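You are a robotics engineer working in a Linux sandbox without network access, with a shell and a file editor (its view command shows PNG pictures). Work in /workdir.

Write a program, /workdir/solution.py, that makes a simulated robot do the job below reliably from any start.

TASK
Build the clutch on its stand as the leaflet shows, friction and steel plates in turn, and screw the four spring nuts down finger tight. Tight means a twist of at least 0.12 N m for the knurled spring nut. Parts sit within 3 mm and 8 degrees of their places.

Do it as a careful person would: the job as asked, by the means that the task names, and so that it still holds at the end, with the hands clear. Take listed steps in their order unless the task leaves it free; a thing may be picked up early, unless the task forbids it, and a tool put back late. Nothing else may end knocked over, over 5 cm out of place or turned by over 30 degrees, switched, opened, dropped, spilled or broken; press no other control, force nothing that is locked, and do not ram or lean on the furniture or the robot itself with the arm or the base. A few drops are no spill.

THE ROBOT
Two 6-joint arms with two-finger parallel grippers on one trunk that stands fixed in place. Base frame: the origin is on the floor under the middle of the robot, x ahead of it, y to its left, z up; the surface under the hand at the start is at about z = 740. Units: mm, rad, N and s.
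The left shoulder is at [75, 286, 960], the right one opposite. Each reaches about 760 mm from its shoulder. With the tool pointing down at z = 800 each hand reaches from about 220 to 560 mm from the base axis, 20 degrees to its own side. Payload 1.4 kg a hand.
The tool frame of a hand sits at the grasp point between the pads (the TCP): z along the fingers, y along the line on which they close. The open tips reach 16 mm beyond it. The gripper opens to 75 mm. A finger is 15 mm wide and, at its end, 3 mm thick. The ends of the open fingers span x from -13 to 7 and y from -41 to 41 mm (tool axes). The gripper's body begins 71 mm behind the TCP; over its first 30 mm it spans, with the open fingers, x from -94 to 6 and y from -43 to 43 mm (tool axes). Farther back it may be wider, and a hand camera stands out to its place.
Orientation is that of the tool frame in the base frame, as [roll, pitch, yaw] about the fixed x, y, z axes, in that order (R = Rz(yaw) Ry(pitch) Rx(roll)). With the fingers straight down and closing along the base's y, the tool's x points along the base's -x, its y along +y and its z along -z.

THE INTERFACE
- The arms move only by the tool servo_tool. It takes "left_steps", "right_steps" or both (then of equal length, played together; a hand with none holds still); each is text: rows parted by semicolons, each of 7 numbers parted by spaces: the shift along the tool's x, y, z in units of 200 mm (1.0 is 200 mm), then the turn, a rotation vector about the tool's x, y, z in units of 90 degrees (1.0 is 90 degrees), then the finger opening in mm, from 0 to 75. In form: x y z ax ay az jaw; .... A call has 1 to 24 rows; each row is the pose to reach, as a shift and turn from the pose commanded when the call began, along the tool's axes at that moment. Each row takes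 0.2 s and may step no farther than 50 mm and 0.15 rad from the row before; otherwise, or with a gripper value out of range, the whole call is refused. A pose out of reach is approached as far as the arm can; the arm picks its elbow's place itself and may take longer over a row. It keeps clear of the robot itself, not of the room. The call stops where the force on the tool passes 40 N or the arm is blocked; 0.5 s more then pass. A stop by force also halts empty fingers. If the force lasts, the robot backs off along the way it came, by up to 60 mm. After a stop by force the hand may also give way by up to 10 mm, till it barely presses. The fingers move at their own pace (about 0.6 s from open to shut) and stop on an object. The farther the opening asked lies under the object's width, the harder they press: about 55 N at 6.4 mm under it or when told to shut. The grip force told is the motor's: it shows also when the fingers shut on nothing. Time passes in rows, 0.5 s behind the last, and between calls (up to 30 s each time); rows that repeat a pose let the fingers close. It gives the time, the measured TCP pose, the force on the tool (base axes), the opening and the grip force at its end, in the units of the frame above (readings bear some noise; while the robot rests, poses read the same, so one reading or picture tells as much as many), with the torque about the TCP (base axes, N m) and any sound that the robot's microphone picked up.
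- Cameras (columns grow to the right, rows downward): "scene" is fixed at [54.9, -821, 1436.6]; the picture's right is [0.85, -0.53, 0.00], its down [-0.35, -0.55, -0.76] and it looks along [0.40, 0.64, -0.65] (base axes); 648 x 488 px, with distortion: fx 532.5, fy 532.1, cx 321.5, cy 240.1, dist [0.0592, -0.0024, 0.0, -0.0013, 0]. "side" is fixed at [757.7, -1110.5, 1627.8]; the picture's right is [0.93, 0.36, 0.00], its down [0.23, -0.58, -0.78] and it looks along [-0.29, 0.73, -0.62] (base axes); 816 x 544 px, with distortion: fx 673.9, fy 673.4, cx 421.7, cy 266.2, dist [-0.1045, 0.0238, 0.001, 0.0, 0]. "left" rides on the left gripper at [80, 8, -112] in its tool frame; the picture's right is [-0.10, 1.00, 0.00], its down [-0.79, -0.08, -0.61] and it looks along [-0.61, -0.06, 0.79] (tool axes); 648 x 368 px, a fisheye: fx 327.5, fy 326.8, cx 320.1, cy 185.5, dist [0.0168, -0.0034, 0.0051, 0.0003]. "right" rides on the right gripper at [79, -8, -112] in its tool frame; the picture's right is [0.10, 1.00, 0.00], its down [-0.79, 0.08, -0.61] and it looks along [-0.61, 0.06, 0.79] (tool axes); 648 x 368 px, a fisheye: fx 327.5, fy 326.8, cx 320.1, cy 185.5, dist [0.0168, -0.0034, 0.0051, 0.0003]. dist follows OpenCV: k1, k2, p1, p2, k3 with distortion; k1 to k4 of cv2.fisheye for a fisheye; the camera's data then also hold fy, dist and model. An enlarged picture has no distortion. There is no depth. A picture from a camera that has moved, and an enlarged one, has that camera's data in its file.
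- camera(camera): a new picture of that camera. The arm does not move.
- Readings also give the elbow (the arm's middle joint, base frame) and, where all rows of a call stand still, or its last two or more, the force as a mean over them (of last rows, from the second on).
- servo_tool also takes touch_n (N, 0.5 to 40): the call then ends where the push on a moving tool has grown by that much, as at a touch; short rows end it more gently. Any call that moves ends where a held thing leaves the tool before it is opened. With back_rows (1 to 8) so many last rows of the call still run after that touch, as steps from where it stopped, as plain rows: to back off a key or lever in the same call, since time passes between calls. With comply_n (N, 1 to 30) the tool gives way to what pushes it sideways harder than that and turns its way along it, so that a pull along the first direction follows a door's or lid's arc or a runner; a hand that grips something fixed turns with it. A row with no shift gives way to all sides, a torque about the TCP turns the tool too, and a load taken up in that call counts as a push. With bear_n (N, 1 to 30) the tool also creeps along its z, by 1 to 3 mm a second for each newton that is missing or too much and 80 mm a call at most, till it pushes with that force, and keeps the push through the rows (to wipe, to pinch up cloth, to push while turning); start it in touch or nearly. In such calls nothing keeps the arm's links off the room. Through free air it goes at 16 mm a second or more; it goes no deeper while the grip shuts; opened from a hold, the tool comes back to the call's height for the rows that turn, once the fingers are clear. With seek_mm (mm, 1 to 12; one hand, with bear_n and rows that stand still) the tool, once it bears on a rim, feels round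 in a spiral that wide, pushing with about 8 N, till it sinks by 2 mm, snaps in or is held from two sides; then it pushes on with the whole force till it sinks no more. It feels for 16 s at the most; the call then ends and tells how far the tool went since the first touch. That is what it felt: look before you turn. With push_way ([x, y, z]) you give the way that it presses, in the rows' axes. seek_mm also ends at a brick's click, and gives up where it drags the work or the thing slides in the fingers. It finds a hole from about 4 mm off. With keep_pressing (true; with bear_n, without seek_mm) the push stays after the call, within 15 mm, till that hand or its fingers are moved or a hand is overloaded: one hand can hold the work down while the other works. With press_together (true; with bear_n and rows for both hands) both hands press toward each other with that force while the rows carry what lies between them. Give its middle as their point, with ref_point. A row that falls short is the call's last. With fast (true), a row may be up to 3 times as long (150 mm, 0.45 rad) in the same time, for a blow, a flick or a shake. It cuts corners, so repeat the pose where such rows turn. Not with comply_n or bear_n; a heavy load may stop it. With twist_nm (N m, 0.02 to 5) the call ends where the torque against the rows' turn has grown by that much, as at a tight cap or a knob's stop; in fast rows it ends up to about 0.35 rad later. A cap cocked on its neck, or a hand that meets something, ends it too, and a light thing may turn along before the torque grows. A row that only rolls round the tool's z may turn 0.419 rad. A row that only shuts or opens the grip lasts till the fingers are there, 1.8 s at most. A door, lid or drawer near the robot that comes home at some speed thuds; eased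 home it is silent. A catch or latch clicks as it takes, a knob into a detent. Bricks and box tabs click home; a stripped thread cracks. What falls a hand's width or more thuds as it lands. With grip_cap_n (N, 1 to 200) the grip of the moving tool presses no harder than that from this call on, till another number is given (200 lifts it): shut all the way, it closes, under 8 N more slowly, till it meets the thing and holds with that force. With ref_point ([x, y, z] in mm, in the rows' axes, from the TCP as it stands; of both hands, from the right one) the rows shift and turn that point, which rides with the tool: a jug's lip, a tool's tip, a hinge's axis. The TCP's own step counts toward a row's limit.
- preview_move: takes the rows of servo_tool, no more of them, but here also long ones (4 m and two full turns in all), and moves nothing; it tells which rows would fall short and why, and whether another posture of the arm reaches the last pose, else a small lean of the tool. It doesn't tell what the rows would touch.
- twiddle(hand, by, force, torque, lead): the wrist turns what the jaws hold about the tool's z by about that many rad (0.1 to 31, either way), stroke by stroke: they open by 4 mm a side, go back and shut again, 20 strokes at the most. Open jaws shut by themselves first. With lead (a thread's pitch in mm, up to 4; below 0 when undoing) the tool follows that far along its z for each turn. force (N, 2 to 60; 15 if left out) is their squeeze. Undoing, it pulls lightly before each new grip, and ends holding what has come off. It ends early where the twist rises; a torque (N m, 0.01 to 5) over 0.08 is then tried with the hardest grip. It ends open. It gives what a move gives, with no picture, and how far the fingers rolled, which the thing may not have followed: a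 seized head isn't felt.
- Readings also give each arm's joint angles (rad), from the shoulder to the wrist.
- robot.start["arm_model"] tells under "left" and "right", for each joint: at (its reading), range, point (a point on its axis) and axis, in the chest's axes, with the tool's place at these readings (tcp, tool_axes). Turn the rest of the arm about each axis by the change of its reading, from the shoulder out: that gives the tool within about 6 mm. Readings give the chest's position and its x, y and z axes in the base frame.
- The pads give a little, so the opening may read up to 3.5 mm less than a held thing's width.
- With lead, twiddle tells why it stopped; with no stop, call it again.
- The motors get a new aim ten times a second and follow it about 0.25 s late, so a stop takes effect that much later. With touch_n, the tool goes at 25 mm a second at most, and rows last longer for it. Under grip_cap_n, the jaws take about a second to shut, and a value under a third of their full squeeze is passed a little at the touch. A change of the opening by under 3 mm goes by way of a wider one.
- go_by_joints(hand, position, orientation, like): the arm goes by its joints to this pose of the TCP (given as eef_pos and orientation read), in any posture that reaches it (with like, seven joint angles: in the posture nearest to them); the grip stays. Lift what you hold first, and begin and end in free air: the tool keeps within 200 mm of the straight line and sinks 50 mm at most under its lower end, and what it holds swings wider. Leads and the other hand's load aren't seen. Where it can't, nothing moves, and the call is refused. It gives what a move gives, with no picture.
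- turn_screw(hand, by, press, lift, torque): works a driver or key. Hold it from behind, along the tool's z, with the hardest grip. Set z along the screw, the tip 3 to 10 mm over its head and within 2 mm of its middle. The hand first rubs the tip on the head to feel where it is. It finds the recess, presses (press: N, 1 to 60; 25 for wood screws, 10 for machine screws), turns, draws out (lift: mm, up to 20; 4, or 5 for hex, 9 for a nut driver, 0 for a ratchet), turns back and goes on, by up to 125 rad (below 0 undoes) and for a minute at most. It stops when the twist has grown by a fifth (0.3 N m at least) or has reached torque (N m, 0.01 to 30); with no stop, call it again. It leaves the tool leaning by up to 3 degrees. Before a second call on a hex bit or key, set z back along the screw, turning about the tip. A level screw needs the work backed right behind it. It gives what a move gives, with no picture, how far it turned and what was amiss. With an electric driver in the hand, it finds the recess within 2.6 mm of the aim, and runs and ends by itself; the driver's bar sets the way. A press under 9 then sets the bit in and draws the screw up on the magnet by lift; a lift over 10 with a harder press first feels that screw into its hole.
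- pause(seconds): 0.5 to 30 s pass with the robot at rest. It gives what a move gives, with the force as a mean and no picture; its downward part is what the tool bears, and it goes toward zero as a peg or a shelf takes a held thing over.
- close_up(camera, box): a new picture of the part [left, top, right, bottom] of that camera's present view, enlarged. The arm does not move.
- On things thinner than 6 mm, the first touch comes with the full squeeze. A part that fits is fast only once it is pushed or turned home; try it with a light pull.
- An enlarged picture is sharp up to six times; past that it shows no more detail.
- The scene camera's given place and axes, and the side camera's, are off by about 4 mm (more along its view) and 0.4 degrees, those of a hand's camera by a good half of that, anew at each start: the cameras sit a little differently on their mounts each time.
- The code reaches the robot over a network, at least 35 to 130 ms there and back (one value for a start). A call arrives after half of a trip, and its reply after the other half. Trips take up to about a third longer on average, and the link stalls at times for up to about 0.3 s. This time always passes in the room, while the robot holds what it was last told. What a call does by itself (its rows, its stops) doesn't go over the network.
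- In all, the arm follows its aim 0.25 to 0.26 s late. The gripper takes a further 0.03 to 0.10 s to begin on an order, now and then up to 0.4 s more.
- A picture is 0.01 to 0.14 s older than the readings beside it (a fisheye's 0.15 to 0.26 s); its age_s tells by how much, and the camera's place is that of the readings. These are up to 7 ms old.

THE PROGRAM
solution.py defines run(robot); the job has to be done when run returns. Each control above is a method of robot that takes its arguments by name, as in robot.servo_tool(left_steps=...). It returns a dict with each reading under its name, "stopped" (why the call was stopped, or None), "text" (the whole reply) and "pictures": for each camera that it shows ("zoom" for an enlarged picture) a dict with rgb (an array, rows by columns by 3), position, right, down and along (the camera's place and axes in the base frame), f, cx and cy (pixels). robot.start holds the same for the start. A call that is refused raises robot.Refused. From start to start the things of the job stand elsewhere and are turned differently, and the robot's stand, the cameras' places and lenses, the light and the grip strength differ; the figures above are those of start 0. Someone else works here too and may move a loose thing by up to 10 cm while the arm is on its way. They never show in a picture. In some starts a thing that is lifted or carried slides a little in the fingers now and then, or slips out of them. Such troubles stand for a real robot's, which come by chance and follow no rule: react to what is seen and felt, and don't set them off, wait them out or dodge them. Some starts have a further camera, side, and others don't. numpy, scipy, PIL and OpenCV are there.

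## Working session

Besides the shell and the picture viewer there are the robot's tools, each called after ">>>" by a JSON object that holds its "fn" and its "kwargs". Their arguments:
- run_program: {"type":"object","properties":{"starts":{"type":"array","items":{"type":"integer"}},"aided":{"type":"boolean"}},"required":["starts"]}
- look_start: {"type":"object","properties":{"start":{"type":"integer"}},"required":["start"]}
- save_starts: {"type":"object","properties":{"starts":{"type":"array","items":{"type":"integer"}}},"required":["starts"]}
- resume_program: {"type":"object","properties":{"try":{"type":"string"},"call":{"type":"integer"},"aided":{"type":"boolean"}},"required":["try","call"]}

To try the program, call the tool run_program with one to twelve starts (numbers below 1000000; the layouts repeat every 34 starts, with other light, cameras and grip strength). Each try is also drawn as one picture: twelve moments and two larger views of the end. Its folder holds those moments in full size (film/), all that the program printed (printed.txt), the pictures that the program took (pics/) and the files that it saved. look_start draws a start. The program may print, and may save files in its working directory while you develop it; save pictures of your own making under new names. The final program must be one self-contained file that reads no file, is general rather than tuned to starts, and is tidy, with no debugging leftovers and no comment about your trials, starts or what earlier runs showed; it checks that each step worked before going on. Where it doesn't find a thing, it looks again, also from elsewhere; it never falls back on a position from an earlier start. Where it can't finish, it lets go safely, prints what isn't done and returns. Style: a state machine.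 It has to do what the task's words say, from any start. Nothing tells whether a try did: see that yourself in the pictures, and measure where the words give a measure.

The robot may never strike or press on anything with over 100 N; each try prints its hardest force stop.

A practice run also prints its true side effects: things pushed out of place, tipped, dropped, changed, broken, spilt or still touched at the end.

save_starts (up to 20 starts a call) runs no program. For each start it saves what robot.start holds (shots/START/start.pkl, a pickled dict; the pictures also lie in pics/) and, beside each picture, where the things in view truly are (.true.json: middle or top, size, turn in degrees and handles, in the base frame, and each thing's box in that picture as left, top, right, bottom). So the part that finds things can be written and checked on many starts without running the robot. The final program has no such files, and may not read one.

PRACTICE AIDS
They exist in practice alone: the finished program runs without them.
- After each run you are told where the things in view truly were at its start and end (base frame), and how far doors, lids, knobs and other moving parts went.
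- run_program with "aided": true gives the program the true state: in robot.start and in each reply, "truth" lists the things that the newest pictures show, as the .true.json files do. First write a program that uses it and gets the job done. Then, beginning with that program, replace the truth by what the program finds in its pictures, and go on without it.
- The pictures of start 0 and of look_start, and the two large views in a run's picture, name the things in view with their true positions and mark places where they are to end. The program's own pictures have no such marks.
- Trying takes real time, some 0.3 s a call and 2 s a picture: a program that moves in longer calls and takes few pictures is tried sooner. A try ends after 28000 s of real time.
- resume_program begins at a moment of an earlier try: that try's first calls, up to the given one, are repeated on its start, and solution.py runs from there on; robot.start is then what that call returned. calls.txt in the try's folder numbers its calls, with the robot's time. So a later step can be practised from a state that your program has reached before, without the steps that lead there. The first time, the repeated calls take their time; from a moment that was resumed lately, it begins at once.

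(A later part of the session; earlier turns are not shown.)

```bash
cd /workdir; cat src/c_vision.py src/e_room.py
```

```text
# ---------------------------------------------------------------------------
# Vision: fitting shapes to the edges in a picture.
# ---------------------------------------------------------------------------

def eye_of(picture):
    axes = np.array([picture["right"], picture["down"], picture["along"]], float).T
    return pose(picture["position"], rot(rotvec(axes)))


class View:
    """An undistorted picture and the pose of its camera.

    Solids may stand in the way: the hand, blockers that are roughly known, and neighbours
    that are known exactly.
    """

    def __init__(self, picture, eye, hand):
        self.eye, self.hand, self.blockers, self.neighbours = eye, hand, [], []
        self.f, self.centre = picture["f"], np.array([picture["cx"], picture["cy"]])
        self.rgb = cv2.GaussianBlur(picture["rgb"].astype(np.float32), (0, 0), 0.8)
        self.tone = 8 * np.sqrt(self.rgb + 6)
        self.size = np.array(self.rgb.shape[1::-1])
        self.maps, self.traces = {}, []

    def project(self, points):
        local = (np.atleast_2d(points) - self.eye[:3, 3]) @ self.eye[:3, :3]
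        return self.f * local[:, :2] / np.maximum(local[:, 2:], 1e-3) + self.centre

    def rays(self, pixels):
        flat = (np.atleast_2d(pixels) - self.centre) / self.f
        return np.c_[flat, np.ones(len(flat))] @ self.eye[:3, :3].T

    def at_height(self, pixels, z):
        rays = self.rays(pixels)
        return self.eye[:3, 3] + rays * (z - self.eye[2, 3]) / np.minimum(rays[:, 2:], -1e-3)

    def scale(self, point):
        """Pixels to the mm at a point."""
        return self.f / max((point - self.eye[:3, 3]) @ self.eye[:3, 2], 1)

    def inside(self, pixels, margin=4):
        return ((pixels > margin) & (pixels < self.size - 1 - margin)).all(1)

    def shows(self, points, others=()):
        seen = self.inside(self.project(points))
        for solids, skin in ((self.hand + self.blockers, -1.2), (self.neighbours + list(others), Shape.SKIN)):
            for shape, T in solids:
                back = inv(T)
                seen[seen] = ~shape.hides(carry(back, self.eye[:3, 3]), carry(back, points[seen]), skin)
        return seen

    def silhouette(self, points):
        """The mask of the convex hull of the points."""
        mask = np.zeros(self.size[::-1], np.uint8)
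        return cv2.fillConvexPoly(mask, cv2.convexHull(self.project(points).clip(-9999, 9999).astype(np.int32)), 1) > 0

    def sample(self, image, pixels):
        pixels = pixels.astype(np.float32)
        return cv2.remap(image, pixels[..., 0], pixels[..., 1], cv2.INTER_LINEAR, borderMode=cv2.BORDER_REPLICATE)

    def trace(self, body, T):
        """Points on the edges in view of a body at T, and points just ahead of them, in the body's frame.

        For a body of many shapes, this is worked out only once for poses that look nearly alike.
        """
        for known, pixels, pairs in self.traces:
            if known is body and np.abs(self.project(carry(T, pairs[0])) - pixels).max() < 7:
                return pairs
        solids, pairs = [(shape, T @ local) for shape, local in body], []
        for k, (shape, place) in enumerate(solids):
            edge, tangent = shape.edges(carry(inv(place), self.eye[:3, 3]))
            seen = self.shows(carry(place, edge), solids[:k] + solids[k + 1:])
            pairs.append(carry(body[k][1], [edge[seen], edge[seen] + 0.01 * tangent[seen]]))
        pairs = np.concatenate(pairs, 1)
        if len(body) > 2 and pairs.size:
            self.traces.append((body, self.project(carry(T, pairs[0])), pairs))
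        return pairs

    def outline(self, body, T):
        """Edges in view of a body (shapes with their poses in its frame) at T: points, pixels, normals."""
        points, ahead = carry(T, self.trace(body, T))
        pixels = self.project(points)
        along = unit(self.project(ahead) - pixels)
        return points, pixels, np.c_[along[:, 1], -along[:, 0]]

    def nearest_edges(self, pixels, normals, reach):
        """Along each normal: the offset of the likeliest edge, and its strength."""
        span = int(np.ceil(reach)) + 2
        steps = np.arange(-span, span + 1)
        line = pixels[:, None] + steps[:, None] * normals[:, None]
        aside = 1.5 * normals[:, None, ::-1] * (1, -1)
        profile = sum(self.sample(self.tone, line + k * aside) for k in (-1, 0, 1)) / 3
        slope = norm(profile[:, 2:] - profile[:, :-2], axis=2)
        a, b, c = slope[:, :-2], slope[:, 1:-1], slope[:, 2:]
        strength = b / (b + 12) * ((b >= a) & (b >= c) & (b > 2.5))
        best = (strength * np.exp(-1.5 * (steps[2:-2] / reach) ** 2)).argmax(1)
        a, b, c, strength = (m[np.arange(len(best)), best] for m in (a, b, c, strength))
        return steps[2:-2][best] + 0.5 * (a - c) / np.minimum(a - 2 * b + c, -1e-6) * (strength > 0), strength

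    def edge_maps(self, shrink):
        """For eight directions, how strong an edge runs near each pixel of the shrunken picture."""
        if shrink not in self.maps:
            small = cv2.resize(self.tone, None, fx=1 / shrink, fy=1 / shrink, interpolation=cv2.INTER_AREA)
            gx, gy = cv2.Sobel(small, -1, 1, 0) / 4, cv2.Sobel(small, -1, 0, 1) / 4
            maps = np.array([norm(np.cos(a) * gx + np.sin(a) * gy, axis=2) for a in np.arange(8) * np.pi / 8])
            maps = np.maximum(maps - 0.7 * np.roll(maps, 4, 0) - 1, 0)
            self.maps[shrink] = np.array([cv2.GaussianBlur(m / (m + 12), (0, 0), 0.9) for m in maps], np.float32)
        return self.maps[shrink]


class Fit:
    """A pose found in a picture; match tells how well the shape's edges are borne out."""

    def __init__(self, T, match=0.0, count=0):
        self.T, self.match, self.count = T, match, count


def refine(view, body, T, expected, doubt, reaches):
    """Draws the body's edges onto the picture's edges. doubt: mm along and degrees about x, y, z."""
    prior = np.diag(1 / (np.array(doubt, float) * [1, 1, 1, DEG, DEG, DEG]) ** 2)
    for reach in reaches:
        points, pixels, normals = view.outline(body, T)
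        if len(points) < 12:
            return Fit(T)
        offset, strength = view.nearest_edges(pixels, normals, reach)
        local, goal = carry(inv(T), points), pixels + offset[:, None] * normals
        for width in np.maximum(0.7, reach * np.array([0.7, 0.5, 0.4, 0.3])):
            points = carry(T, local)
            pixels = view.project(points)
            depth = (points - view.eye[:3, 3]) @ view.eye[:3, 2]
            pull = np.c_[view.f * normals, -(normals * (pixels - view.centre)).sum(1)] @ view.eye[:3, :3].T
            pull /= depth[:, None]
            error, J = ((pixels - goal) * normals).sum(1), np.c_[pull, np.cross(points - T[:3, 3], pull)]
            weight = strength / (1 + (error / width) ** 2) ** 2 * min(1, 150 / len(error)) / width ** 2
            slope = J.T @ (weight * error) + prior @ step_to(expected, T)
            T = nudged(T, -np.linalg.solve(J.T @ (J * weight[:, None]) + prior, slope))
    return Fit(T, float(np.mean(strength * np.exp(-0.5 * error ** 2))), len(error))


def scan(view, body, guesses, span, grain, peaks=1):
    """Slides each guess over the picture by up to span mm, in steps of grain mm; best first."""
    scale = view.scale(guesses[0][:3, 3])
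    shrink = max(1.0, round(2 * grain * scale) / 2)
    reach = int(np.ceil(span * scale / shrink))
    maps = np.pad(view.edge_maps(shrink), ((0, 0), (reach + 1,) * 2, (reach + 1,) * 2))
    windows = np.lib.stride_tricks.sliding_window_view(maps, (2 * reach + 1,) * 2, (1, 2))
    results = []
    for T in guesses:
        _, pixels, normals = view.outline(body, T)
        if len(pixels) < 12:
            continue
        some = slice(None, None, len(pixels) // 400 + 1)
        u, v = np.round((pixels[some] + 0.5) / shrink + 0.5).astype(int).T
        direction = np.round(np.arctan2(normals[some, 1], normals[some, 0]) * 8 / np.pi).astype(int) % 8
        score = windows[direction, v, u].mean(0)
        for _ in range(peaks):
            row, column = np.unravel_index(score.argmax(), score.shape)
            middle = view.project(T[:3, 3]) + shrink * np.array([column - reach, row - reach])
            place = view.eye[:3, 3] + view.rays(middle)[0] * view.f / view.scale(T[:3, 3])
            results.append(Fit(pose(place, T[:3, :3]), score.max(), len(pixels)))
            score[max(row - 2, 0):row + 3, max(column - 2, 0):column + 3] = 0
    return sorted(results, key=lambda fit: -fit.match)


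def best_of(fits):
    return max(fits, key=lambda fit: fit.match)


def locate(view, body, expected, doubt, span, turns=(0,), grain=0.8, tries=5):
    """Finds a body within span mm across the line of sight, and within its doubt in depth."""
    sight = unit(expected[:3, 3] - view.eye[:3, 3])
    depths = np.arange(-(doubt[2] // 1.5), doubt[2] // 1.5 + 1) * 2.5
    guesses = [pose(sight * depth) @ expected @ spin(turn) for depth in depths for turn in turns]
    starts = [fit.T for fit in scan(view, body, guesses, span, grain, 2)[:tries]] or [expected]
    fit = best_of(refine(view, body, T, pose(expected[:3, 3], T[:3, :3]), doubt, (7, 4, 2.5)) for T in starts)
    return refine(view, body, fit.T, expected @ spin(yaw_of(inv(expected) @ fit.T)), doubt, (3, 2, 2))


# ---------------------------------------------------------------------------
# The room: what stands where, and how much space it leaves the hand.
# ---------------------------------------------------------------------------

BLADE = np.array([(6.5, -60), (6, 15.5), (-4, 15.5), (-94, -42)])  # a finger's outline in the tool's x and z
HAND_BODY = np.array(  # points on the gripper's body, the camera and the wrist
    [(x, y, z) for x in (-94, -44, 8) for y in (-60, -30, 0, 30, 60) for z in (-55, -100)]
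    + [(x, y, z) for x, z in ((45, -116), (88, -105), (102, -122), (85, -136)) for y in (-20, -7, 7, 20)]
    + [(-44 + 45 * np.cos(a), 45 * np.sin(a), z) for a in np.arange(6) * np.pi / 3 for z in (-150, -240)])


def pinch_point(tilt, reach):
    """The middle of the pads, in the tool's frame, at reach above their lowest point."""
    height = BLADE @ -np.array([np.sin(tilt * DEG), np.cos(tilt * DEG)])
    low = height.argmin()
    sides = [np.arange(low, -1, -1), np.arange(low, len(BLADE))]
    x, z = np.mean([[np.interp(height[low] + reach, height[side], BLADE[side, k]) for k in (0, 1)]
                    for side in sides], axis=0)
    return np.array([x, 0, z])


def hand_points(opening):
    """Points on the whole hand, in the tool's frame."""
    along = np.array([0, 0.04, 0.08, 0.13, 0.2, 0.28, 0.36, 0.45, 0.55, 0.7, 0.85, 1])[:, None]
    x, z = np.vstack([BLADE[1] + along * (BLADE[0] - BLADE[1]), BLADE[2] + along * (BLADE[3] - BLADE[2]),
                      np.c_[np.zeros(7), np.linspace(15.5, -44, 7)]]).T
    back = np.interp(-z, [-15.5, 0, 12, 30, 48], [2.6, 5, 7, 14.5, 22])
    blades = [np.c_[x, side * (opening / 2 + y) + 0 * x, z] for side in (-1, 1) for y in (0, back)]
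    return np.vstack(blades + [HAND_BODY])


def gap(aside, above):
    """The distance to a solid, from how far a point is beside it and above it. Below 0 is inside."""
    return np.hypot(np.maximum(aside, 0), np.maximum(above, 0)) + np.minimum(np.maximum(aside, above), 0)


def beside(box, points):
    return np.maximum(abs(points[..., 0] - box[0]) - box[2], abs(points[..., 1] - box[1]) - box[3])


def floor_at(point):
    return BOARD_TOP if beside(BOARD, point) < 0 else TABLE_TOP


class Part:
    def __init__(self, kind, T, match=0.0):
        self.kind, self.T, self.match = kind, T, match

    @property
    def middle(self):
        return carry(self.T, EZ * self.kind.height / 2)

    @property
    def upright(self):
        return tilt_of(self.T) < 12

    @property
    def lean(self):
        """How far it is from standing. All small parts but the pin are alike at both ends."""
        return tilt_of(self.T) if self.kind is PIN or self.kind.large else min(tilt_of(self.T), 180 - tilt_of(self.T))

    def doubt(self, level, height, lean, turn):
        """These doubts of its pose, for a fit. A round part that stands has no turn to doubt."""
        return [level, level, height, lean, lean, turn if self.kind.period or self.lean > 12 else 0.2]

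    @property
    def heading(self):
        """The yaw of the axis of a part that lies or leans."""
        return np.arctan2(self.T[1, 2], self.T[0, 2]) / DEG

    @property
    def on_stand(self):
        return norm(self.middle[:2]) < 58 and self.skin[:, 2].min() > 6

    @property
    def skin(self):
        return carry(self.T, self.kind.skin)

    def distance(self, points):
        x, y, z = carry(inv(self.T), points).T
        cx, cy, inner, outer, bottom, top = self.kind.bulk.T[..., None]
        radius = np.hypot(x - cx, y - cy)
        aside = np.maximum(radius - outer, np.where(inner > 0, inner - radius, -np.inf))
        return gap(aside, z - top if self.upright else np.maximum(z - top, bottom - z)).min(0)


class Room:
    """The bench and the parts: loose ones, and those built onto the stand."""

    BASE = 0, 0, 61, 61, BOARD_TOP, 0
    SHAFT = [ring(0, 20.8, 0, 10), ring(0, 8.4, 0, 42.5)]
    ROOMY = 25   # more clearance than this is of no account
    CRUISE = 45  # no loose part is taller, wherever it may have been put

    def __init__(self):
        self.loose, self.built = [], []
        self.trunk = ORIGIN
        self.leaflet = None

    def fitted(self, kind):
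        return [part for part in self.built if part.kind is kind]

    @property
    def astray(self):
        """The parts that are on the stand, but are not known to be in their seats."""
        return [part for part in self.loose if part.on_stand]

    @property
    def top(self):
        return max([self.SHAFT[1][5]] + [part.T[2, 3] + part.kind.height for part in self.built])

    @property
    def assembly(self):
        return alone(STAND) + [(part.kind.shape, part.T) for part in self.built]

    @property
    def fixture(self):
        return self.assembly + alone(TRAY)

    def behind_leaflet(self, points):
        """How far points lie behind the plane of the leaning leaflet, and how far beside it."""
        x, y, z = np.moveaxis(carry(inv(self.leaflet[0]), points), -1, 0)
        return x - 0.34 * z, abs(y) - self.leaflet[1]

    def clearance(self, points, floor):
        """For each set of points, the least distance to the things that rise above floor."""
        shape, points = points.shape[:-1], points.reshape(-1, 3)
        _, y, z = points.T
        own = carry(inv(self.trunk), points)
        shelf = gap(beside(SHELF, own), own[:, 2] - SHELF[5]) - 3
        shoulders = np.hypot(own[:, 0] - 75, abs(own[:, 1]) - 286) - 62
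        bins = gap(np.minimum(y + BOARD[3] + 150, BOARD[3] + 45 - y), z - 90)
        least = np.minimum.reduce([shelf, shoulders, bins])
        if floor < TABLE_TOP:
            least = np.minimum(least, z - TABLE_TOP)
        if self.leaflet:
            behind, aside = self.behind_leaflet(points)
            least = np.minimum(least, gap(np.maximum(-behind, aside), z - 300))
        low = np.flatnonzero(z < 75 + self.ROOMY)
        points, nearest = points[low], least[low]
        x, y, z = points.T
        for box in [BOARD, BLOCK, self.BASE] + RAILS:
            near = (beside(box, points) < self.ROOMY) & (box[5] > floor)
            nearest[near] = np.minimum(nearest[near], gap(beside(box, points[near]), z[near] - box[5]))
        for cx, cy, _, outer, _, top in PEGS + [PEDESTAL] + self.SHAFT:
            nearest = np.minimum(nearest, gap(np.hypot(x - cx, y - cy) - outer, z - top))
        for part in self.loose + self.built:
            cx, cy, cz = part.middle
            near = np.maximum.reduce([abs(x - cx), abs(y - cy), z - cz]) < part.kind.radius + self.ROOMY + 3
            nearest[near] = np.minimum(nearest[near], part.distance(points[near]))
        least[low] = nearest
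        return least.reshape(shape).min(-1)

    def space(self, poses, points, floor=-np.inf):
        """The clearance of points that ride with the tool, at each of the poses."""
        poses = np.array(poses).reshape(-1, 4, 4)
        return self.clearance(points @ poses[:, :3, :3].transpose(0, 2, 1) + poses[:, None, :3, 3], floor)

    def in_sight(self, eye, point):
        """Whether nothing that is tall stands between the eye and the point."""
        line = point + np.arange(60, max(norm(eye - point), 61), 10)[:, None] * unit(eye - point)
        return self.clearance(line[None], BOARD_TOP)[0] > 5

    def route(self, arm, goal, points):
        """Link angles that lead the arm to the pose goal, as low as leaves it clear of the room."""
        def leeway(poses):
            lowest = (poses[:, 2, :3] @ points.T).min(1) + poses[:, 2, 3]
            return np.minimum(self.space(poses, points), lowest - self.CRUISE + 22)

        start, end = arm.tool, arm.angles_for([goal])[0]
        ends = np.array([start, goal])
        needed = leeway(ends) - 1
        best = -np.inf, None
        for rise in (0, 20, 45, 75, 110, 150, 200):
            height = min(start[2, 3], goal[2, 3]) + rise
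            path = [arm.links] + [q for T in ends for q in self.above(arm, T, height)] + [end]
            fine = np.vstack([np.linspace(a, b, int(np.abs(b - a).max() / (1.5 * DEG)) + 2)
                              for a, b in zip(path, path[1:])])
            poses = arm.tool_at(fine)
            away = norm(poses[:, None, :3, 3] - ends[:, :3, 3], axis=2)
            spare = (leeway(poses) - np.minimum((needed + away / 4).min(1), 22)).min()
            if spare >= 0:
                return path[1:]
            if spare > best[0]:
                best = spare, path[1:]
        if best[0] < -12:
            raise Unreachable("no clear way for the arm")
        return best[1]

    @staticmethod
    def above(arm, T, height):
        """The link angles, if any, for a pose that high over T, drawn in or out as far as reach demands."""
        if height < T[2, 3] + 5:
            return []
        outward = carry(spin(arm.bearing(T[:3, 3])), EX)
        lift = EZ * (height - T[2, 3])
        q, spare = arm.solve([pose(lift + outward * d) @ T for d in (0, -15, 15, -30, 30, -50, -80, -120)])
        return list(q[spare > 0][:1])
```

```bash
cd /workdir; cat src/f_finding.py src/g_plan.py
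```

```text
# ---------------------------------------------------------------------------
# Finding things: the board, the leaflet and the loose parts in a picture.
# ---------------------------------------------------------------------------

UNSEEN_LEAFLET = pose((115, 0, TABLE_TOP)), 440  # where it may be, at the worst


def register(view, body, pivot, doubt, span, grain=0.8, least=0.2):
    """Corrects the view's camera pose by a body whose place is known. Tells the correction and the fit."""
    fit = locate(view, [(shape, pose(-pivot) @ T) for shape, T in body], pose(pivot), doubt, span, grain=grain, tries=3)
    correction = pose(pivot) @ inv(fit.T) if fit.match > least else ORIGIN
    view.eye = correction @ view.eye
    view.hand, view.blockers = ([(shape, correction @ T) for shape, T in solids] for solids in (view.hand, view.blockers))
    return correction, fit


def tints(rgb):
    """The logarithms of red to green and of blue to green, and of green."""
    red, green, blue = np.moveaxis(np.log(rgb + 4), -1, 0)
    return red - green, blue - green, green


def from_above(view, xs, ys, z):
    """The picture laid out on a level grid, and where the grid is in sight."""
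    points = np.stack(np.broadcast_arrays(xs[:, None], ys, z), -1)
    flat = points.reshape(-1, 3)
    return view.sample(view.rgb, view.project(flat).reshape(len(xs), -1, 2)), view.shows(flat).reshape(len(xs), -1)


def find_leaflet(views):
    """The pose of the middle of the leaflet's foot and half its width, from where table turns to paper."""
    xs, ys, feet = np.arange(98.0, 280, 2), np.arange(-450.0, 450, 6), []
    for view in views:
        rgb, seen = from_above(view, xs, ys, TABLE_TOP)
        red, blue, level = tints(rgb)
        grey = seen & (abs(red) < 0.13) & (abs(blue) < 0.15)
        step = grey[6:] & grey[:-6] & (level[6:] - level[:-6] > 0.25)
        feet += [(xs[column.argmax() + 5], y) for column, y in zip(step.T, ys) if column.any()]
    if len(feet) < 20:
        return None
    feet = np.array(feet)
    lines = [carry(spin(-yaw), np.c_[feet, 0 * feet[:, 0]]) for yaw in range(-30, 31)]
    votes = np.array([(abs(p[:, :1] - xs) < 3.5).sum(0) for p in lines])
    k, column = np.unravel_index(votes.argmax(), votes.shape)
    x, y, _ = lines[k][abs(lines[k][:, 0] - xs[column]) < 5].T
    ends = np.percentile(y, (2, 98))
    return spin(k - 30) @ pose((np.median(x) - 2, ends.mean(), TABLE_TOP)), np.ptp(ends) / 2 + 30


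def on_bench(room, point):
    behind, aside = room.behind_leaflet(point) if room.leaflet else (-1, 0)
    return beside(BOARD, point) < 110 and point[0] > BOARD[0] - BOARD[2] - 55 and (behind < 4 or aside > 0)


def circles(view, room):
    """Places where the picture shows a circle as big as one of the large parts."""
    xs, ys, z = np.arange(-340.0, 240, 2), np.arange(-560.0, 560, 2), BOARD_TOP + 6
    rgb, seen = from_above(view, xs, ys, z)
    tone = 8 * np.sqrt(rgb + 6)
    gx, gy = cv2.Sobel(tone, -1, 0, 1) / 4, cv2.Sobel(tone, -1, 1, 0) / 4
    slope = np.sqrt((gx ** 2 + gy ** 2).sum(2))
    weight = cv2.erode(seen.astype(np.float32), None) / (slope + 1) / (slope + 12)
    dx, dy = np.mgrid[-32:33, -32:33] * 2.0
    angle, score = 2 * np.arctan2(dy, dx), 0
    for radius in (49.5, 58):
        band = np.exp(-0.5 * ((np.hypot(dx, dy) - radius) / 1.8) ** 2)
        parts = ((gx ** 2 - gy ** 2, np.cos(angle)), (2 * gx * gy, np.sin(angle)))
        score = np.maximum(score, sum(cv2.filter2D(g.sum(2) * weight, -1, band * k / band.sum()) for g, k in parts))
    rows, columns = np.nonzero((score == cv2.dilate(score, np.ones((41, 41)))) & (score > 0.2))
    places = [np.array([xs[i], ys[j], z]) for i, j in zip(rows, columns)]
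    return [place for place in places if on_bench(room, place) and norm(place[:2]) > 70]


def looks_like(view, part):
    """Whether the part's rim has the colour of its kind, and its middle is solid or open as it should be."""
    a = np.arange(0, 2 * np.pi, 0.1)
    woody = []
    for radius in (44, 24):
        points = carry(part.T, np.c_[radius * np.cos(a), radius * np.sin(a), 3 + 0 * a])
        points = points[view.shows(points)]
        if len(points) < 12:
            return False
        woody.append(np.median(tints(view.sample(view.rgb, view.project(points)[None]))[0]) > 0.1)
    return woody[0] == (part.kind is FRICTION_PLATE) and (part.kind in PLATES or not woody[1])


def large_parts(view, room):
    parts = []
    for place in circles(view, room):
        rough = []
        for kind in (BASKET, HUB, PRESSURE_PLATE) + PLATES:
            guess = pose((*place[:2], floor_at(place) + 5 * (kind in PLATES)))
            fits = scan(view, alone(kind.shape), [guess @ spin(a) for a in range(0, kind.period, 5)], 22, 1.5)
            rough += [Part(kind, fit.T, fit.match) for fit in fits[:1] if looks_like(view, Part(kind, fit.T))]
        found = []
        for part in sorted(rough, key=lambda part: -part.match)[:2]:
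            expected = rested(view, part, floor_at(part.middle) + 5 * (part.kind in PLATES))
            fit = locate(view, alone(part.kind.shape), expected, [5, 5, 4, 1, 1, 5], 5, (-3, 3, 15), 1, 4)
            found.append(Part(part.kind, pose(fit.T[:3, 3]) @ spin(yaw_of(fit.T)), fit.match))
        if found and best_of(found).match > 0.28:
            parts.append(best_of(found))
    return parts


def rested(view, part, floor):
    """The part's pose after sliding along the line of sight till its lowest point is at floor."""
    sight = part.middle - view.eye[:3, 3]
    return pose(sight * (floor - part.skin[:, 2].min()) / sight[2]) @ part.T


def steadied(view, kind, T, expected):
    """A picture tells a small part's distance poorly: slides it along the line of sight, toward over its expected place."""
    if kind.large:
        return T
    middle = Part(kind, T).middle
    sight = unit(middle - view.eye[:3, 3])
    slide = (Part(kind, expected).middle - middle)[:2] @ sight[:2] / (sight[:2] @ sight[:2] + 0.15)
    return pose(np.clip(slide, -4, 4) * sight) @ T


def support(kind, middle, leaning):
    """The height of what a small part with its middle there would rest on."""
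    if beside(Room.BASE, middle) < 0:
        return 0
    if kind is WASHER and norm(middle[:2] - PEDESTAL[:2]) < 20:
        return PEDESTAL[5]
    return BOARD_TOP if beside(BOARD, middle) < (-2 if leaning else 3) else TABLE_TOP


def attitudes(kind, view, pixel):
    """The ways in which a small part seen at a pixel may rest: its pose, doubt and handicap."""
    ways = [(0, 0, 0.5, 0)] + [(0, 180, 0.5, 0.02)] * (kind is PIN)
    if kind is not WASHER:
        ways += [(yaw, 76 if kind is PIN else 90, 1, 0.02) for yaw in range(0, 360 if kind is PIN else 180, 20)]
    ways += [(yaw, 35, 10, 0.05) for yaw in range(0, 360, 45) if kind is not PIN]
    for yaw, tilt, lean, handicap in ways:
        centred = spin(yaw) @ pose(R=rot(EY * tilt * DEG)) @ pose(-EZ * kind.height / 2)
        for floor in (TABLE_TOP, BOARD_TOP, PEDESTAL[5], 0):
            middle = view.at_height(pixel, floor - carry(centred, kind.skin)[:, 2].min())[0]
            if support(kind, middle, lean > 1) == floor:
                yield pose(middle) @ centred, [6, 6, 1.5, lean, lean, 10], handicap


def explain(view, kinds, blob, clear):
    """The small part that best accounts for a patch of colour."""
    def merit(kind, fit, handicap):
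        skin = carry(fit.T, kind.skin)
        hidden = TRAY.hides(view.eye[:3, 3], skin + 2 * EZ)
        hull = view.silhouette(skin if hidden.all() else skin[~hidden]) & clear
        return (fit.match + (hull & blob).sum() / (hull | blob).sum()) / 2 - handicap

    guesses = [(merit(kind, fit, handicap), kind, fit.T, expected, doubt, handicap)
               for kind in kinds for expected, doubt, handicap in attitudes(kind, view, np.argwhere(blob).mean(0)[::-1])
               for fit in scan(view, alone(kind.shape), [expected], 7, 0.5)]
    guesses.sort(key=lambda guess: -guess[0])
    parts = []
    for _, kind, T, expected, doubt, handicap in guesses[:5] + [guess for guess in guesses[5:] if not guess[5]]:
        fit = refine(view, alone(kind.shape), T, expected, doubt, (5, 3, 2))
        parts.append(Part(kind, fit.T, merit(kind, fit, handicap)))
    return best_of(parts) if parts else None


def colour_masks(view, scale):
    """For each colour of small part: its kinds, where the picture shows it, and whether larger things have it too."""
    red, blue, level = tints(view.rgb)
    small = cv2.resize((level * 40).astype(np.uint8), None, fx=0.25, fy=0.25, interpolation=cv2.INTER_AREA)
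    shade = cv2.resize(cv2.medianBlur(small, 2 * int(7 * scale) + 1), tuple(view.size)) / 40 - level
    return [([NUT], blue - red > 0.55, False),
            ([SPRING, BUSH], (blue < -0.6) & (red < 0.35 - blue / 5), False),
            ([BEARING], (red > 0.36) & (blue > -0.7) & (red + blue / 2 > 0.2), True),
            ([PIN, WASHER], (shade > 0.9) | (shade > 0.4) & (red < 0.1) & (blue > -0.12), True)]


def small_parts(view, room, large):
    def disc(radius):
        return cv2.getStructuringElement(cv2.MORPH_ELLIPSE, (2 * int(radius * scale) + 1,) * 2)

    def outside(solids, margin):
        masks = [view.silhouette(points) for points in solids]
        return cv2.dilate(np.any(masks, 0).astype(np.uint8), disc(margin)) == 0

    scale = view.scale(view.at_height(view.size * (0.5, 0.3), BOARD_TOP)[0])
    clear = outside([carry(T, shape.creases[:, :3]) for shape, T in view.hand[:2]], 1.5)
    parts = []
    for kinds, mask, common in colour_masks(view, scale):
        covers = [part.skin for part in room.built if common or part.kind in kinds]
        if common:
            covers += [part.skin for part in large + parts] + [cuboid(*Room.BASE), cuboid(*BLOCK)]
        if covers:
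            mask &= outside(covers, 3)
        mask = cv2.morphologyEx((mask & clear).astype(np.uint8), cv2.MORPH_CLOSE, disc(1.2))
        cv2.drawContours(mask, cv2.findContours(mask, cv2.RETR_EXTERNAL, cv2.CHAIN_APPROX_SIMPLE)[0], -1, 1, -1)
        count, labels = cv2.connectedComponents(cv2.morphologyEx(mask, cv2.MORPH_OPEN, disc(3.5)))
        for blob in [labels == k for k in range(1, count)]:
            while blob.any():
                place = view.at_height(np.argwhere(blob).mean(0)[::-1], BOARD_TOP)[0]
                if not on_bench(room, place) or not 90 < blob.sum() / view.scale(place) ** 2 < 1800:
                    break
                part = explain(view, kinds, blob, clear)
                if part is None or part.match < 0.35 or not view.silhouette(part.skin)[blob].any():
                    break
                parts.append(part)
                rest = blob & ~view.silhouette(part.skin)
                blob = cv2.morphologyEx(rest.astype(np.uint8), cv2.MORPH_OPEN, disc(3.5)) > 0
    return parts


def plain(view, part):
    """Whether the picture could not miss the part, were it there."""
    return view.scale(part.middle) > 2 and view.shows(part.skin).mean() > 0.8


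def detect(view, room):
    """The loose parts in a picture. The less of a part is in sight, and the farther off, the less it counts."""
    view.neighbours = []
    large = large_parts(view, room)
    view.neighbours = room.fixture
    small = small_parts(view, room, large + [part for part in room.loose if part.kind.large and not plain(view, part)])
    view.neighbours = []
    for part in large + small:
        part.match *= (0.5 + view.shows(part.skin).mean() / 2) * min(1, view.scale(part.middle) / 1.4) ** 0.3
    return large + small


def distinct(parts):
    """The likeliest of the parts, such that no two are in one place."""
    kept = []
    for part in sorted(parts, key=lambda part: -part.match):
        if all(norm((part.middle - other.middle)[:2]) > 0.8 * (part.kind.radius + other.kind.radius)
               or part.kind.large != other.kind.large and {part.kind, other.kind}.isdisjoint((PIN, BEARING))
               for other in kept):
            kept.append(part)
    return kept


# ---------------------------------------------------------------------------
# Planning: the leaflet's steps, how to take hold of a part, and where to bring it.
# ---------------------------------------------------------------------------

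class Step:
    """One part to fit, with the heights of its underside.

    seat: where it belongs. gate: where it meets the rim that it has to pass, if it is held
    till then. release: the range in which to let it go. within: how well to aim, in mm.
    mate: the part whose place and turn it has to follow.
    """

    def __init__(self, kind, seat, gate, release, within, mate=None):
        self.kind, self.seat, self.gate, self.release, self.within, self.mate = kind, seat, gate, release, within, mate

    def datum(self, room):
        T = next((part.T for part in room.fitted(self.mate)), ORIGIN)
        return pose((*T[:2, 3], self.seat)) @ spin(yaw_of(T))

    def places(self, room):
        """The places that are free for the part, in the datum's frame."""
        if self.kind not in (SPRING, NUT):
            return [ORIGIN]
        places = [pose((*post, 0)) for post in POSTS]
        return [T for T in places
                if all(norm((self.datum(room) @ T - part.T)[:2, 3]) > 12 for part in room.fitted(self.kind))]


STEPS = [
    Step(BUSH, 10, 39, (11.5, 20), 0.8),
    Step(BASKET, 10, 28.5, (11.5, 15), 1.5),
    Step(WASHER, 28.2, 39, (31.5, 36), 1.2),
    Step(HUB, 19.3, 39, (21, 25), 1.2),
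    Step(FRICTION_PLATE, 22.8, None, (39.5, 47), 1.0, BASKET),
    Step(STEEL_PLATE, 25.6, None, (39.5, 47), 1.0, HUB),
    Step(FRICTION_PLATE, 27.3, None, (39.5, 47), 1.0, BASKET),
    Step(STEEL_PLATE, 30.1, None, (39.5, 47), 1.0, HUB),
    Step(FRICTION_PLATE, 32, None, (39.5, 47), 1.0, BASKET),
    Step(PRESSURE_PLATE, 35, 71.8, (55, 66), 1.2, HUB),
    Step(BEARING, 47.2, 52, (49.5, 53.5), 0.7, HUB),
    *[Step(SPRING, 42, 71.8, (44, 58), 1.3, HUB)] * 4,
    *[Step(NUT, 60.5, 71.8, (67, 67), 0.7, HUB)] * 4,
    Step(PIN, 45, 55.2, (46, 52), 0.6, BEARING),
]

TILTS = -25, -12, 0, 15, 30, 45
APPROACH = 16   # how high over the clutch a part is brought in
GAP = 5.5       # between each open finger and the part that it is about to take
LET_GO = 2.5    # between each finger and a part that it has fitted
WIDE_GAP = 8    # between each finger and a part that it has set down
RIGHTING = {BUSH: 28, SPRING: 20, NUT: 28, BEARING: 35, WASHER: 35, PIN: 8}  # let go at this tilt, it still stands up


class Grasp:
    """A tool pose in a part's frame, the part's width between the pads, and what speaks against it."""

    def __init__(self, local, width, gap, handicap):
        self.local, self.width, self.handicap = local, width, handicap
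        self.opening = min(75, width + 2 * gap)


class Plan:
    """Which arm takes which part, and how. spot is the tool pose that sets it down, if it isn't to be fitted yet."""

    def __init__(self, rating, arm, part, grasp=None, spot=None):
        self.rating, self.arm, self.part, self.grasp, self.spot = rating, arm, part, grasp, spot


def hand_tilt(T):
    return np.arctan2(-T[..., 2, 0], -T[..., 2, 2]) / DEG


def hand_yaw(T):
    return np.arctan2(-T[..., 0, 1], T[..., 1, 1]) / DEG


def pinches(part, cramped):
    """Where a part can be pinched as it lies: the point, the hand's yaw, the width, the reach and the skew."""
    kind, yaw, tilt = part.kind, yaw_of(part.T), tilt_of(part.T)
    if kind in PLATES:
        rims = [(0, 39.8, 54.9), (22.5, 39.8, 49.5)] if kind is FRICTION_PLATE else [(15, 36.2, 49.4), (0, 39.4, 49.4)]
        return [(carry(part.T @ spin(a), ((inner + outer) / 2, 0, kind.pinch)), yaw + a + turn, outer - inner, kind.reach, 0)
                for first, inner, outer in rims for a in np.arange(first, 360, kind.period) for turn in (-90, 90)]
    point = carry(part.T, EZ * kind.pinch) if part.upright or kind is PIN else part.middle
    if part.upright or tilt > 165:
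        yaws = np.arange(0, 360, 7.5 if cramped else 15)
        if kind is HUB or kind is PRESSURE_PLATE and not cramped:
            yaws = yaw + np.arange(45 * (kind is HUB), 360, 90)
        return [(point, a, kind.width, kind.reach if part.upright else 2, 0) for a in yaws]
    found = [(point, part.heading + turn + skew, kind.width, 5, abs(skew))
             for turn in (0, 180) for skew in (0, -14, 14, -28, 28)[:5 if cramped else 1]]
    if abs(tilt - 90) < 20:
        found += [(part.middle, part.heading + turn, kind.height, 5, 0) for turn in (-90, 90)]
    return found


def grasps(part, cramped):
    """The ways to take a part; where it is cramped, also shallower, off centre or with less of a gap."""
    kind, ways, tilts = part.kind, [(0, 0, GAP)], TILTS
    if cramped:
        tall = kind.height - kind.pinch + kind.reach > 9 if part.upright else abs(tilt_of(part.T) - 90) > 25
        ways = [(up, along, gap) for up in (0, 2.5, 6)[:2 + tall] for along in (0, -3, 3)[:1 if kind.large else 3]
                for gap in (GAP, 3.5)]
        tilts += (38, 50)
    back, found = inv(part.T), []
    for point, yaw, width, reach, skew in pinches(part, cramped):
        level = carry(spin(yaw), EX)
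        for tilt in tilts:
            tool = hand_pose(point, yaw, tilt) @ pose(-pinch_point(tilt, reach))
            found += [Grasp(back @ pose(up * EZ + along * level) @ tool, width, gap + skew / 14,
                            skew / 5 + (up + abs(along)) / 2) for up, along, gap in ways]
    return found


def rate(room, arm, poses, opening, floor=-np.inf):
    """How good each tool pose is: by clearance, reach to spare and an easy posture. Below 0 it won't do."""
    poses = np.array(poses)
    opening = np.broadcast_to(opening, len(poses))
    spare, space = arm.solve(poses)[1], np.full(len(poses), -10.0)
    for jaw in set(opening[spare > 0]):
        some = (spare > 0) & (opening == jaw)
        space[some] = room.space(poses[some], hand_points(jaw), floor)
    askew = np.abs(wrap(hand_yaw(poses) - arm.bearing(poses[0, :3, 3]))) / 60 + np.abs(hand_tilt(poses) - 15) / 25
    return np.where(space > 0, 5 + 2.5 * np.minimum(space, 4) + np.minimum(spare, 12) / 4 - askew, space - 1)


def rated_grasps(room, arm, part, cramped):
    """The grasps that the arm can make: (rating, tool pose, grasp)."""
    ways = grasps(part, cramped)
    tools = part.T @ np.array([grasp.local for grasp in ways])
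    floor = floor_at(part.middle) if part.kind is WASHER else support(part.kind, part.middle, not part.upright)
    ratings = rate(room, arm, tools, [grasp.opening for grasp in ways], floor)
    return [(rating - grasp.handicap, tool, grasp) for rating, tool, grasp in zip(ratings, tools, ways) if rating > 0]


def hemmed_in(arms, room, part):
    """Whether the clutch, once it is built, will be in the way of taking the part."""
    later = copy(room)
    later.loose = []
    later.built = [Part(step.kind, raised(place, step.seat)) for step in set(STEPS) for place in step.places(Room())]
    return all(rating < 13 for arm in arms for rating, _, _ in rated_grasps(later, arm, part, False))


def best_place(room, arm, step, hold, width, favourite=None):
    """The place and turn, in the datum's frame, at which the arm best fits a part that it holds so; and its rating."""
    turns = np.arange(0, 360, 15 if step.kind is BASKET else step.kind.period or 15)
    places = np.array([place @ spin(turn) for place in step.places(room) for turn in turns])
    tools = raised(step.datum(room), step.release[1] - step.seat) @ places @ inv(hold)
    rating = rate(room, arm, tools, width + 2 * LET_GO)
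    rating[arm.solve(raised(tools, room.top + APPROACH - step.release[1]))[1] < 0] = -10
    best = np.argmax(rating + [4 * np.array_equal(place, favourite) * (merit > 0) for place, merit in zip(places, rating)])
    return places[best], rating[best]


def free_spots(room, arm, builder, part):
    """Clear places on the board that both arms reach, with ratings; the best few."""
    grid = np.array([(x, y, BOARD_TOP + 2.0) for x in range(-195, 70, 15) for y in range(-405, 410, 15)])
    room_for = part.kind.radius + (4 if part.kind.large else 16)
    a = np.arange(12) * np.pi / 6
    disc = np.vstack([np.c_[r * np.cos(a), r * np.sin(a), 0 * a] for r in np.linspace(3, room_for, 4)])
    space = np.minimum(room.clearance(grid[:, None] + disc, BOARD_TOP), -beside(BOARD, grid) - room_for)
    free = (space > 4) & ((grid[:, 0] < -60) | (norm(grid, axis=1) > 140))
    grid, rating = grid[free], np.minimum(space[free], 20) / 5
    if not len(grid):
        return []
    top, tilts = EZ * 70, np.array([0, 15, 30, 45])
    reached = builder.solve([hand_pose(top, builder.bearing(top), tilt) for tilt in tilts])[1] > 5 - tilts / 4.4
    for hand, tilt in ((builder, tilts[reached.argmax()]), (arm, 45)):
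        poses = np.array([hand_pose(point + 15 * EZ, hand.bearing(point), tilt) for point in grid])
        spare = np.minimum(hand.solve(poses)[1], room.space(poses, HAND_BODY))
        rating += np.where(spare > 0, np.minimum(spare, 15) / 4, -20)
    rating -= norm(grid - part.middle, axis=1) / 120
    spots = []
    for k in np.argsort(-rating):
        if rating[k] > -8 and len(spots) < 6 and all(norm(grid[k] - point) > 50 for point, _ in spots):
            spots.append((grid[k] - 2 * EZ, rating[k]))
    return spots


def best_spot(room, arm, spots, part, hold, width):
    """The tool pose that best sets down a part held so, and its rating.

    It is best left standing. One that lies may also be laid along the arm, to be stood up from there.
    """
    kind, poses, bonuses = part.kind, [], []
    for tilt in [hand_tilt(part.T @ inv(hold))] if kind.large else [*range(-30, 48, 5), 48]:
        tool = hand_pose((0, 0, 0), 0, tilt)
        T = tool @ hold
        lean = Part(kind, T).lean
        if lean < RIGHTING.get(kind, 5):
            bonus, yaws = np.full(7, 6 - 2.5 * lean / RIGHTING.get(kind, 5)), np.linspace(-90, 90, 7)
        elif 66 < lean < 116 and not part.upright:
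            turns = np.array([160, 180, 200] + [-20, 0, 20] * (kind is not PIN) + [115, 245, 90, 270])
            bonus, yaws = -2 - abs(lean - 88) / 10 - abs(wrap(turns, 180)) / 15, turns - Part(kind, T).heading
        else:
            continue
        bottom = carry(T, kind.skin)[:, 2].min()
        drop = max(0.0, bottom - carry(tool, hand_points(0))[:, 2].min())
        foot = np.r_[Part(kind, T).middle[:2], bottom - drop]
        for point, rating in spots if drop < 4.5 else ():
            poses += [pose(point) @ spin(arm.bearing(point) + yaw) @ pose(-foot) @ tool for yaw in yaws]
            bonuses += list(bonus + rating / 2 - drop / 3)
    if not poses:
        return None, -np.inf
    rating = rate(room, arm, poses, width + 2 * WIDE_GAP, BOARD_TOP)
    rating = np.where(rating > 0, rating / 2 + bonuses, -np.inf)
    return poses[rating.argmax()], rating.max()


def any_spot(room, arm, spots, part, hold):
    """A tool pose that sets down a part held so, however it then comes to lie."""
    for point, _ in spots:
        for tilt in (hand_tilt(part.T @ inv(hold)), 15, 30, 0):
            tool = hand_pose(point, arm.bearing(point), tilt)
            bottom = carry(tool, np.vstack([hand_points(0), carry(hold, part.kind.skin)]))[:, 2].min()
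            tool = pose(np.r_[(point - Part(part.kind, tool @ hold).middle)[:2], point[2] - bottom]) @ tool
            if rate(room, arm, [tool], 40, BOARD_TOP)[0] > 0:
                return tool
    raise Unreachable("there is no place to set the %s down" % part.kind.name)


def shortlist(room, arm, part, cramped, misses):
    """The best grasp of each sort, best first. Grasps like those that went wrong count for less."""
    def like(tool, other):
        return norm((tool - other)[:3, 3]) < 15 and abs(wrap(hand_yaw(tool) - hand_yaw(other), 180)) < 25

    rated = [(rating - 4 * sum(hand is arm and like(tool, other) for hand, other in misses), tool, grasp)
             for rating, tool, grasp in rated_grasps(room, arm, part, cramped)]
    sorts = {}
    for rating, tool, grasp in sorted(rated, key=lambda entry: -entry[0]):
        side = round(grasp.local[:3, 3] @ grasp.local[:3, 1] / 45) if part.upright else round(hand_yaw(tool) / 45)
        sorts.setdefault((round(hand_tilt(tool)), grasp.width, side), (rating, grasp))
    return list(sorts.values())


def make_plan(room, arm, builder, step, part, misses):
    """The best that the arm can do with the part: fit it in this step, or else bring it to where that is easier."""
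    best, spots = Plan(-np.inf, arm, part), None
    for cramped in (False, True):
        choices = shortlist(room, arm, part, cramped, misses)
        for rating, grasp in choices if part.upright and part.kind is step.kind else ():
            if rating + 10 > best.rating:
                placing = best_place(room, arm, step, inv(grasp.local), grasp.width)[1]
                if placing > 0 and min(rating, placing + 3) + 10 > best.rating:
                    best = Plan(min(rating, placing + 3) + 10, arm, part, grasp)
        for rating, grasp in choices[:14] if best.rating < 19 else ():
            spots = free_spots(room, arm, builder, part) if spots is None else spots
            spot, setting = best_spot(room, arm, spots, part, inv(grasp.local), grasp.width)
            if 0.6 * rating + 0.5 * setting > best.rating:
                best = Plan(0.6 * rating + 0.5 * setting, arm, part, grasp, spot)
        if best.grasp and choices and choices[0][0] > 13:
            break
    return best


def nut_pose(post, yaw, tilt):
    """The tool pose whose pads cover a nut over all of its way down the stud at post."""
    return hand_pose((*post[:2], 69), yaw, tilt) @ pose(-pinch_point(tilt, 5))


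def sweep(room, arm, post, tilt):
    """The first and the last yaw of the longest clockwise turn that the hand can make about a nut."""
    yaws = arm.bearing(post) + np.arange(75, -76, -7.5)
    poses = np.array([nut_pose(post, yaw, tilt) for yaw in yaws])
    good = (rate(room, arm, poses, NUT.width + 9) > 9) & (arm.solve(raised(poses, APPROACH))[1] > 2)
    runs = [(a, b) for a in range(len(yaws)) for b in range(a, len(yaws)) if good[a:b + 1].all()]
    return yaws[list(max(runs, key=lambda run: run[1] - run[0], default=(10, 10)))]


def find_placed(view, step, seat):
    """The part that was let go over its seat, at whatever height it has come to rest."""
    def near(guess):
        fit = locate(view, alone(kind.shape), guess, [3, 3, 3, 3, 3, 4], 5, (-4, 0, 4) if kind.period else (0,), tries=3)
        fit.T = steadied(view, kind, fit.T, seat)
        return fit if fit.T[2, 3] > step.seat - 2.5 else Fit(seat)

    kind = step.kind
    fit = best_of(near(raised(seat, height)) for height in np.arange(0, (step.gate or 45) - step.seat + 5, 5))
    if kind.large and not sits(step, seat, fit.T, False):
        level = raised(seat, fit.T[2, 3] - step.seat)
        tips = [np.r_[0, 0, 0, carry(spin(way), 7 * DEG * EX)] for way in range(0, 360, 45)]
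        fit = best_of([fit] + [near(nudged(level, tip)) for tip in tips])
    return fit


def sits(step, seat, T, unscrewed):
    """Whether a part at T is in its seat; or on its way there, if it is a nut that is yet to be screwed down."""
    high = step.gate - 1.5 if unscrewed else step.seat + 2.5
    return norm((T - seat)[:2, 3]) < 2.5 and T[2, 3] < high and tilt_of(T) < (6 if step.kind.large else 9)
```

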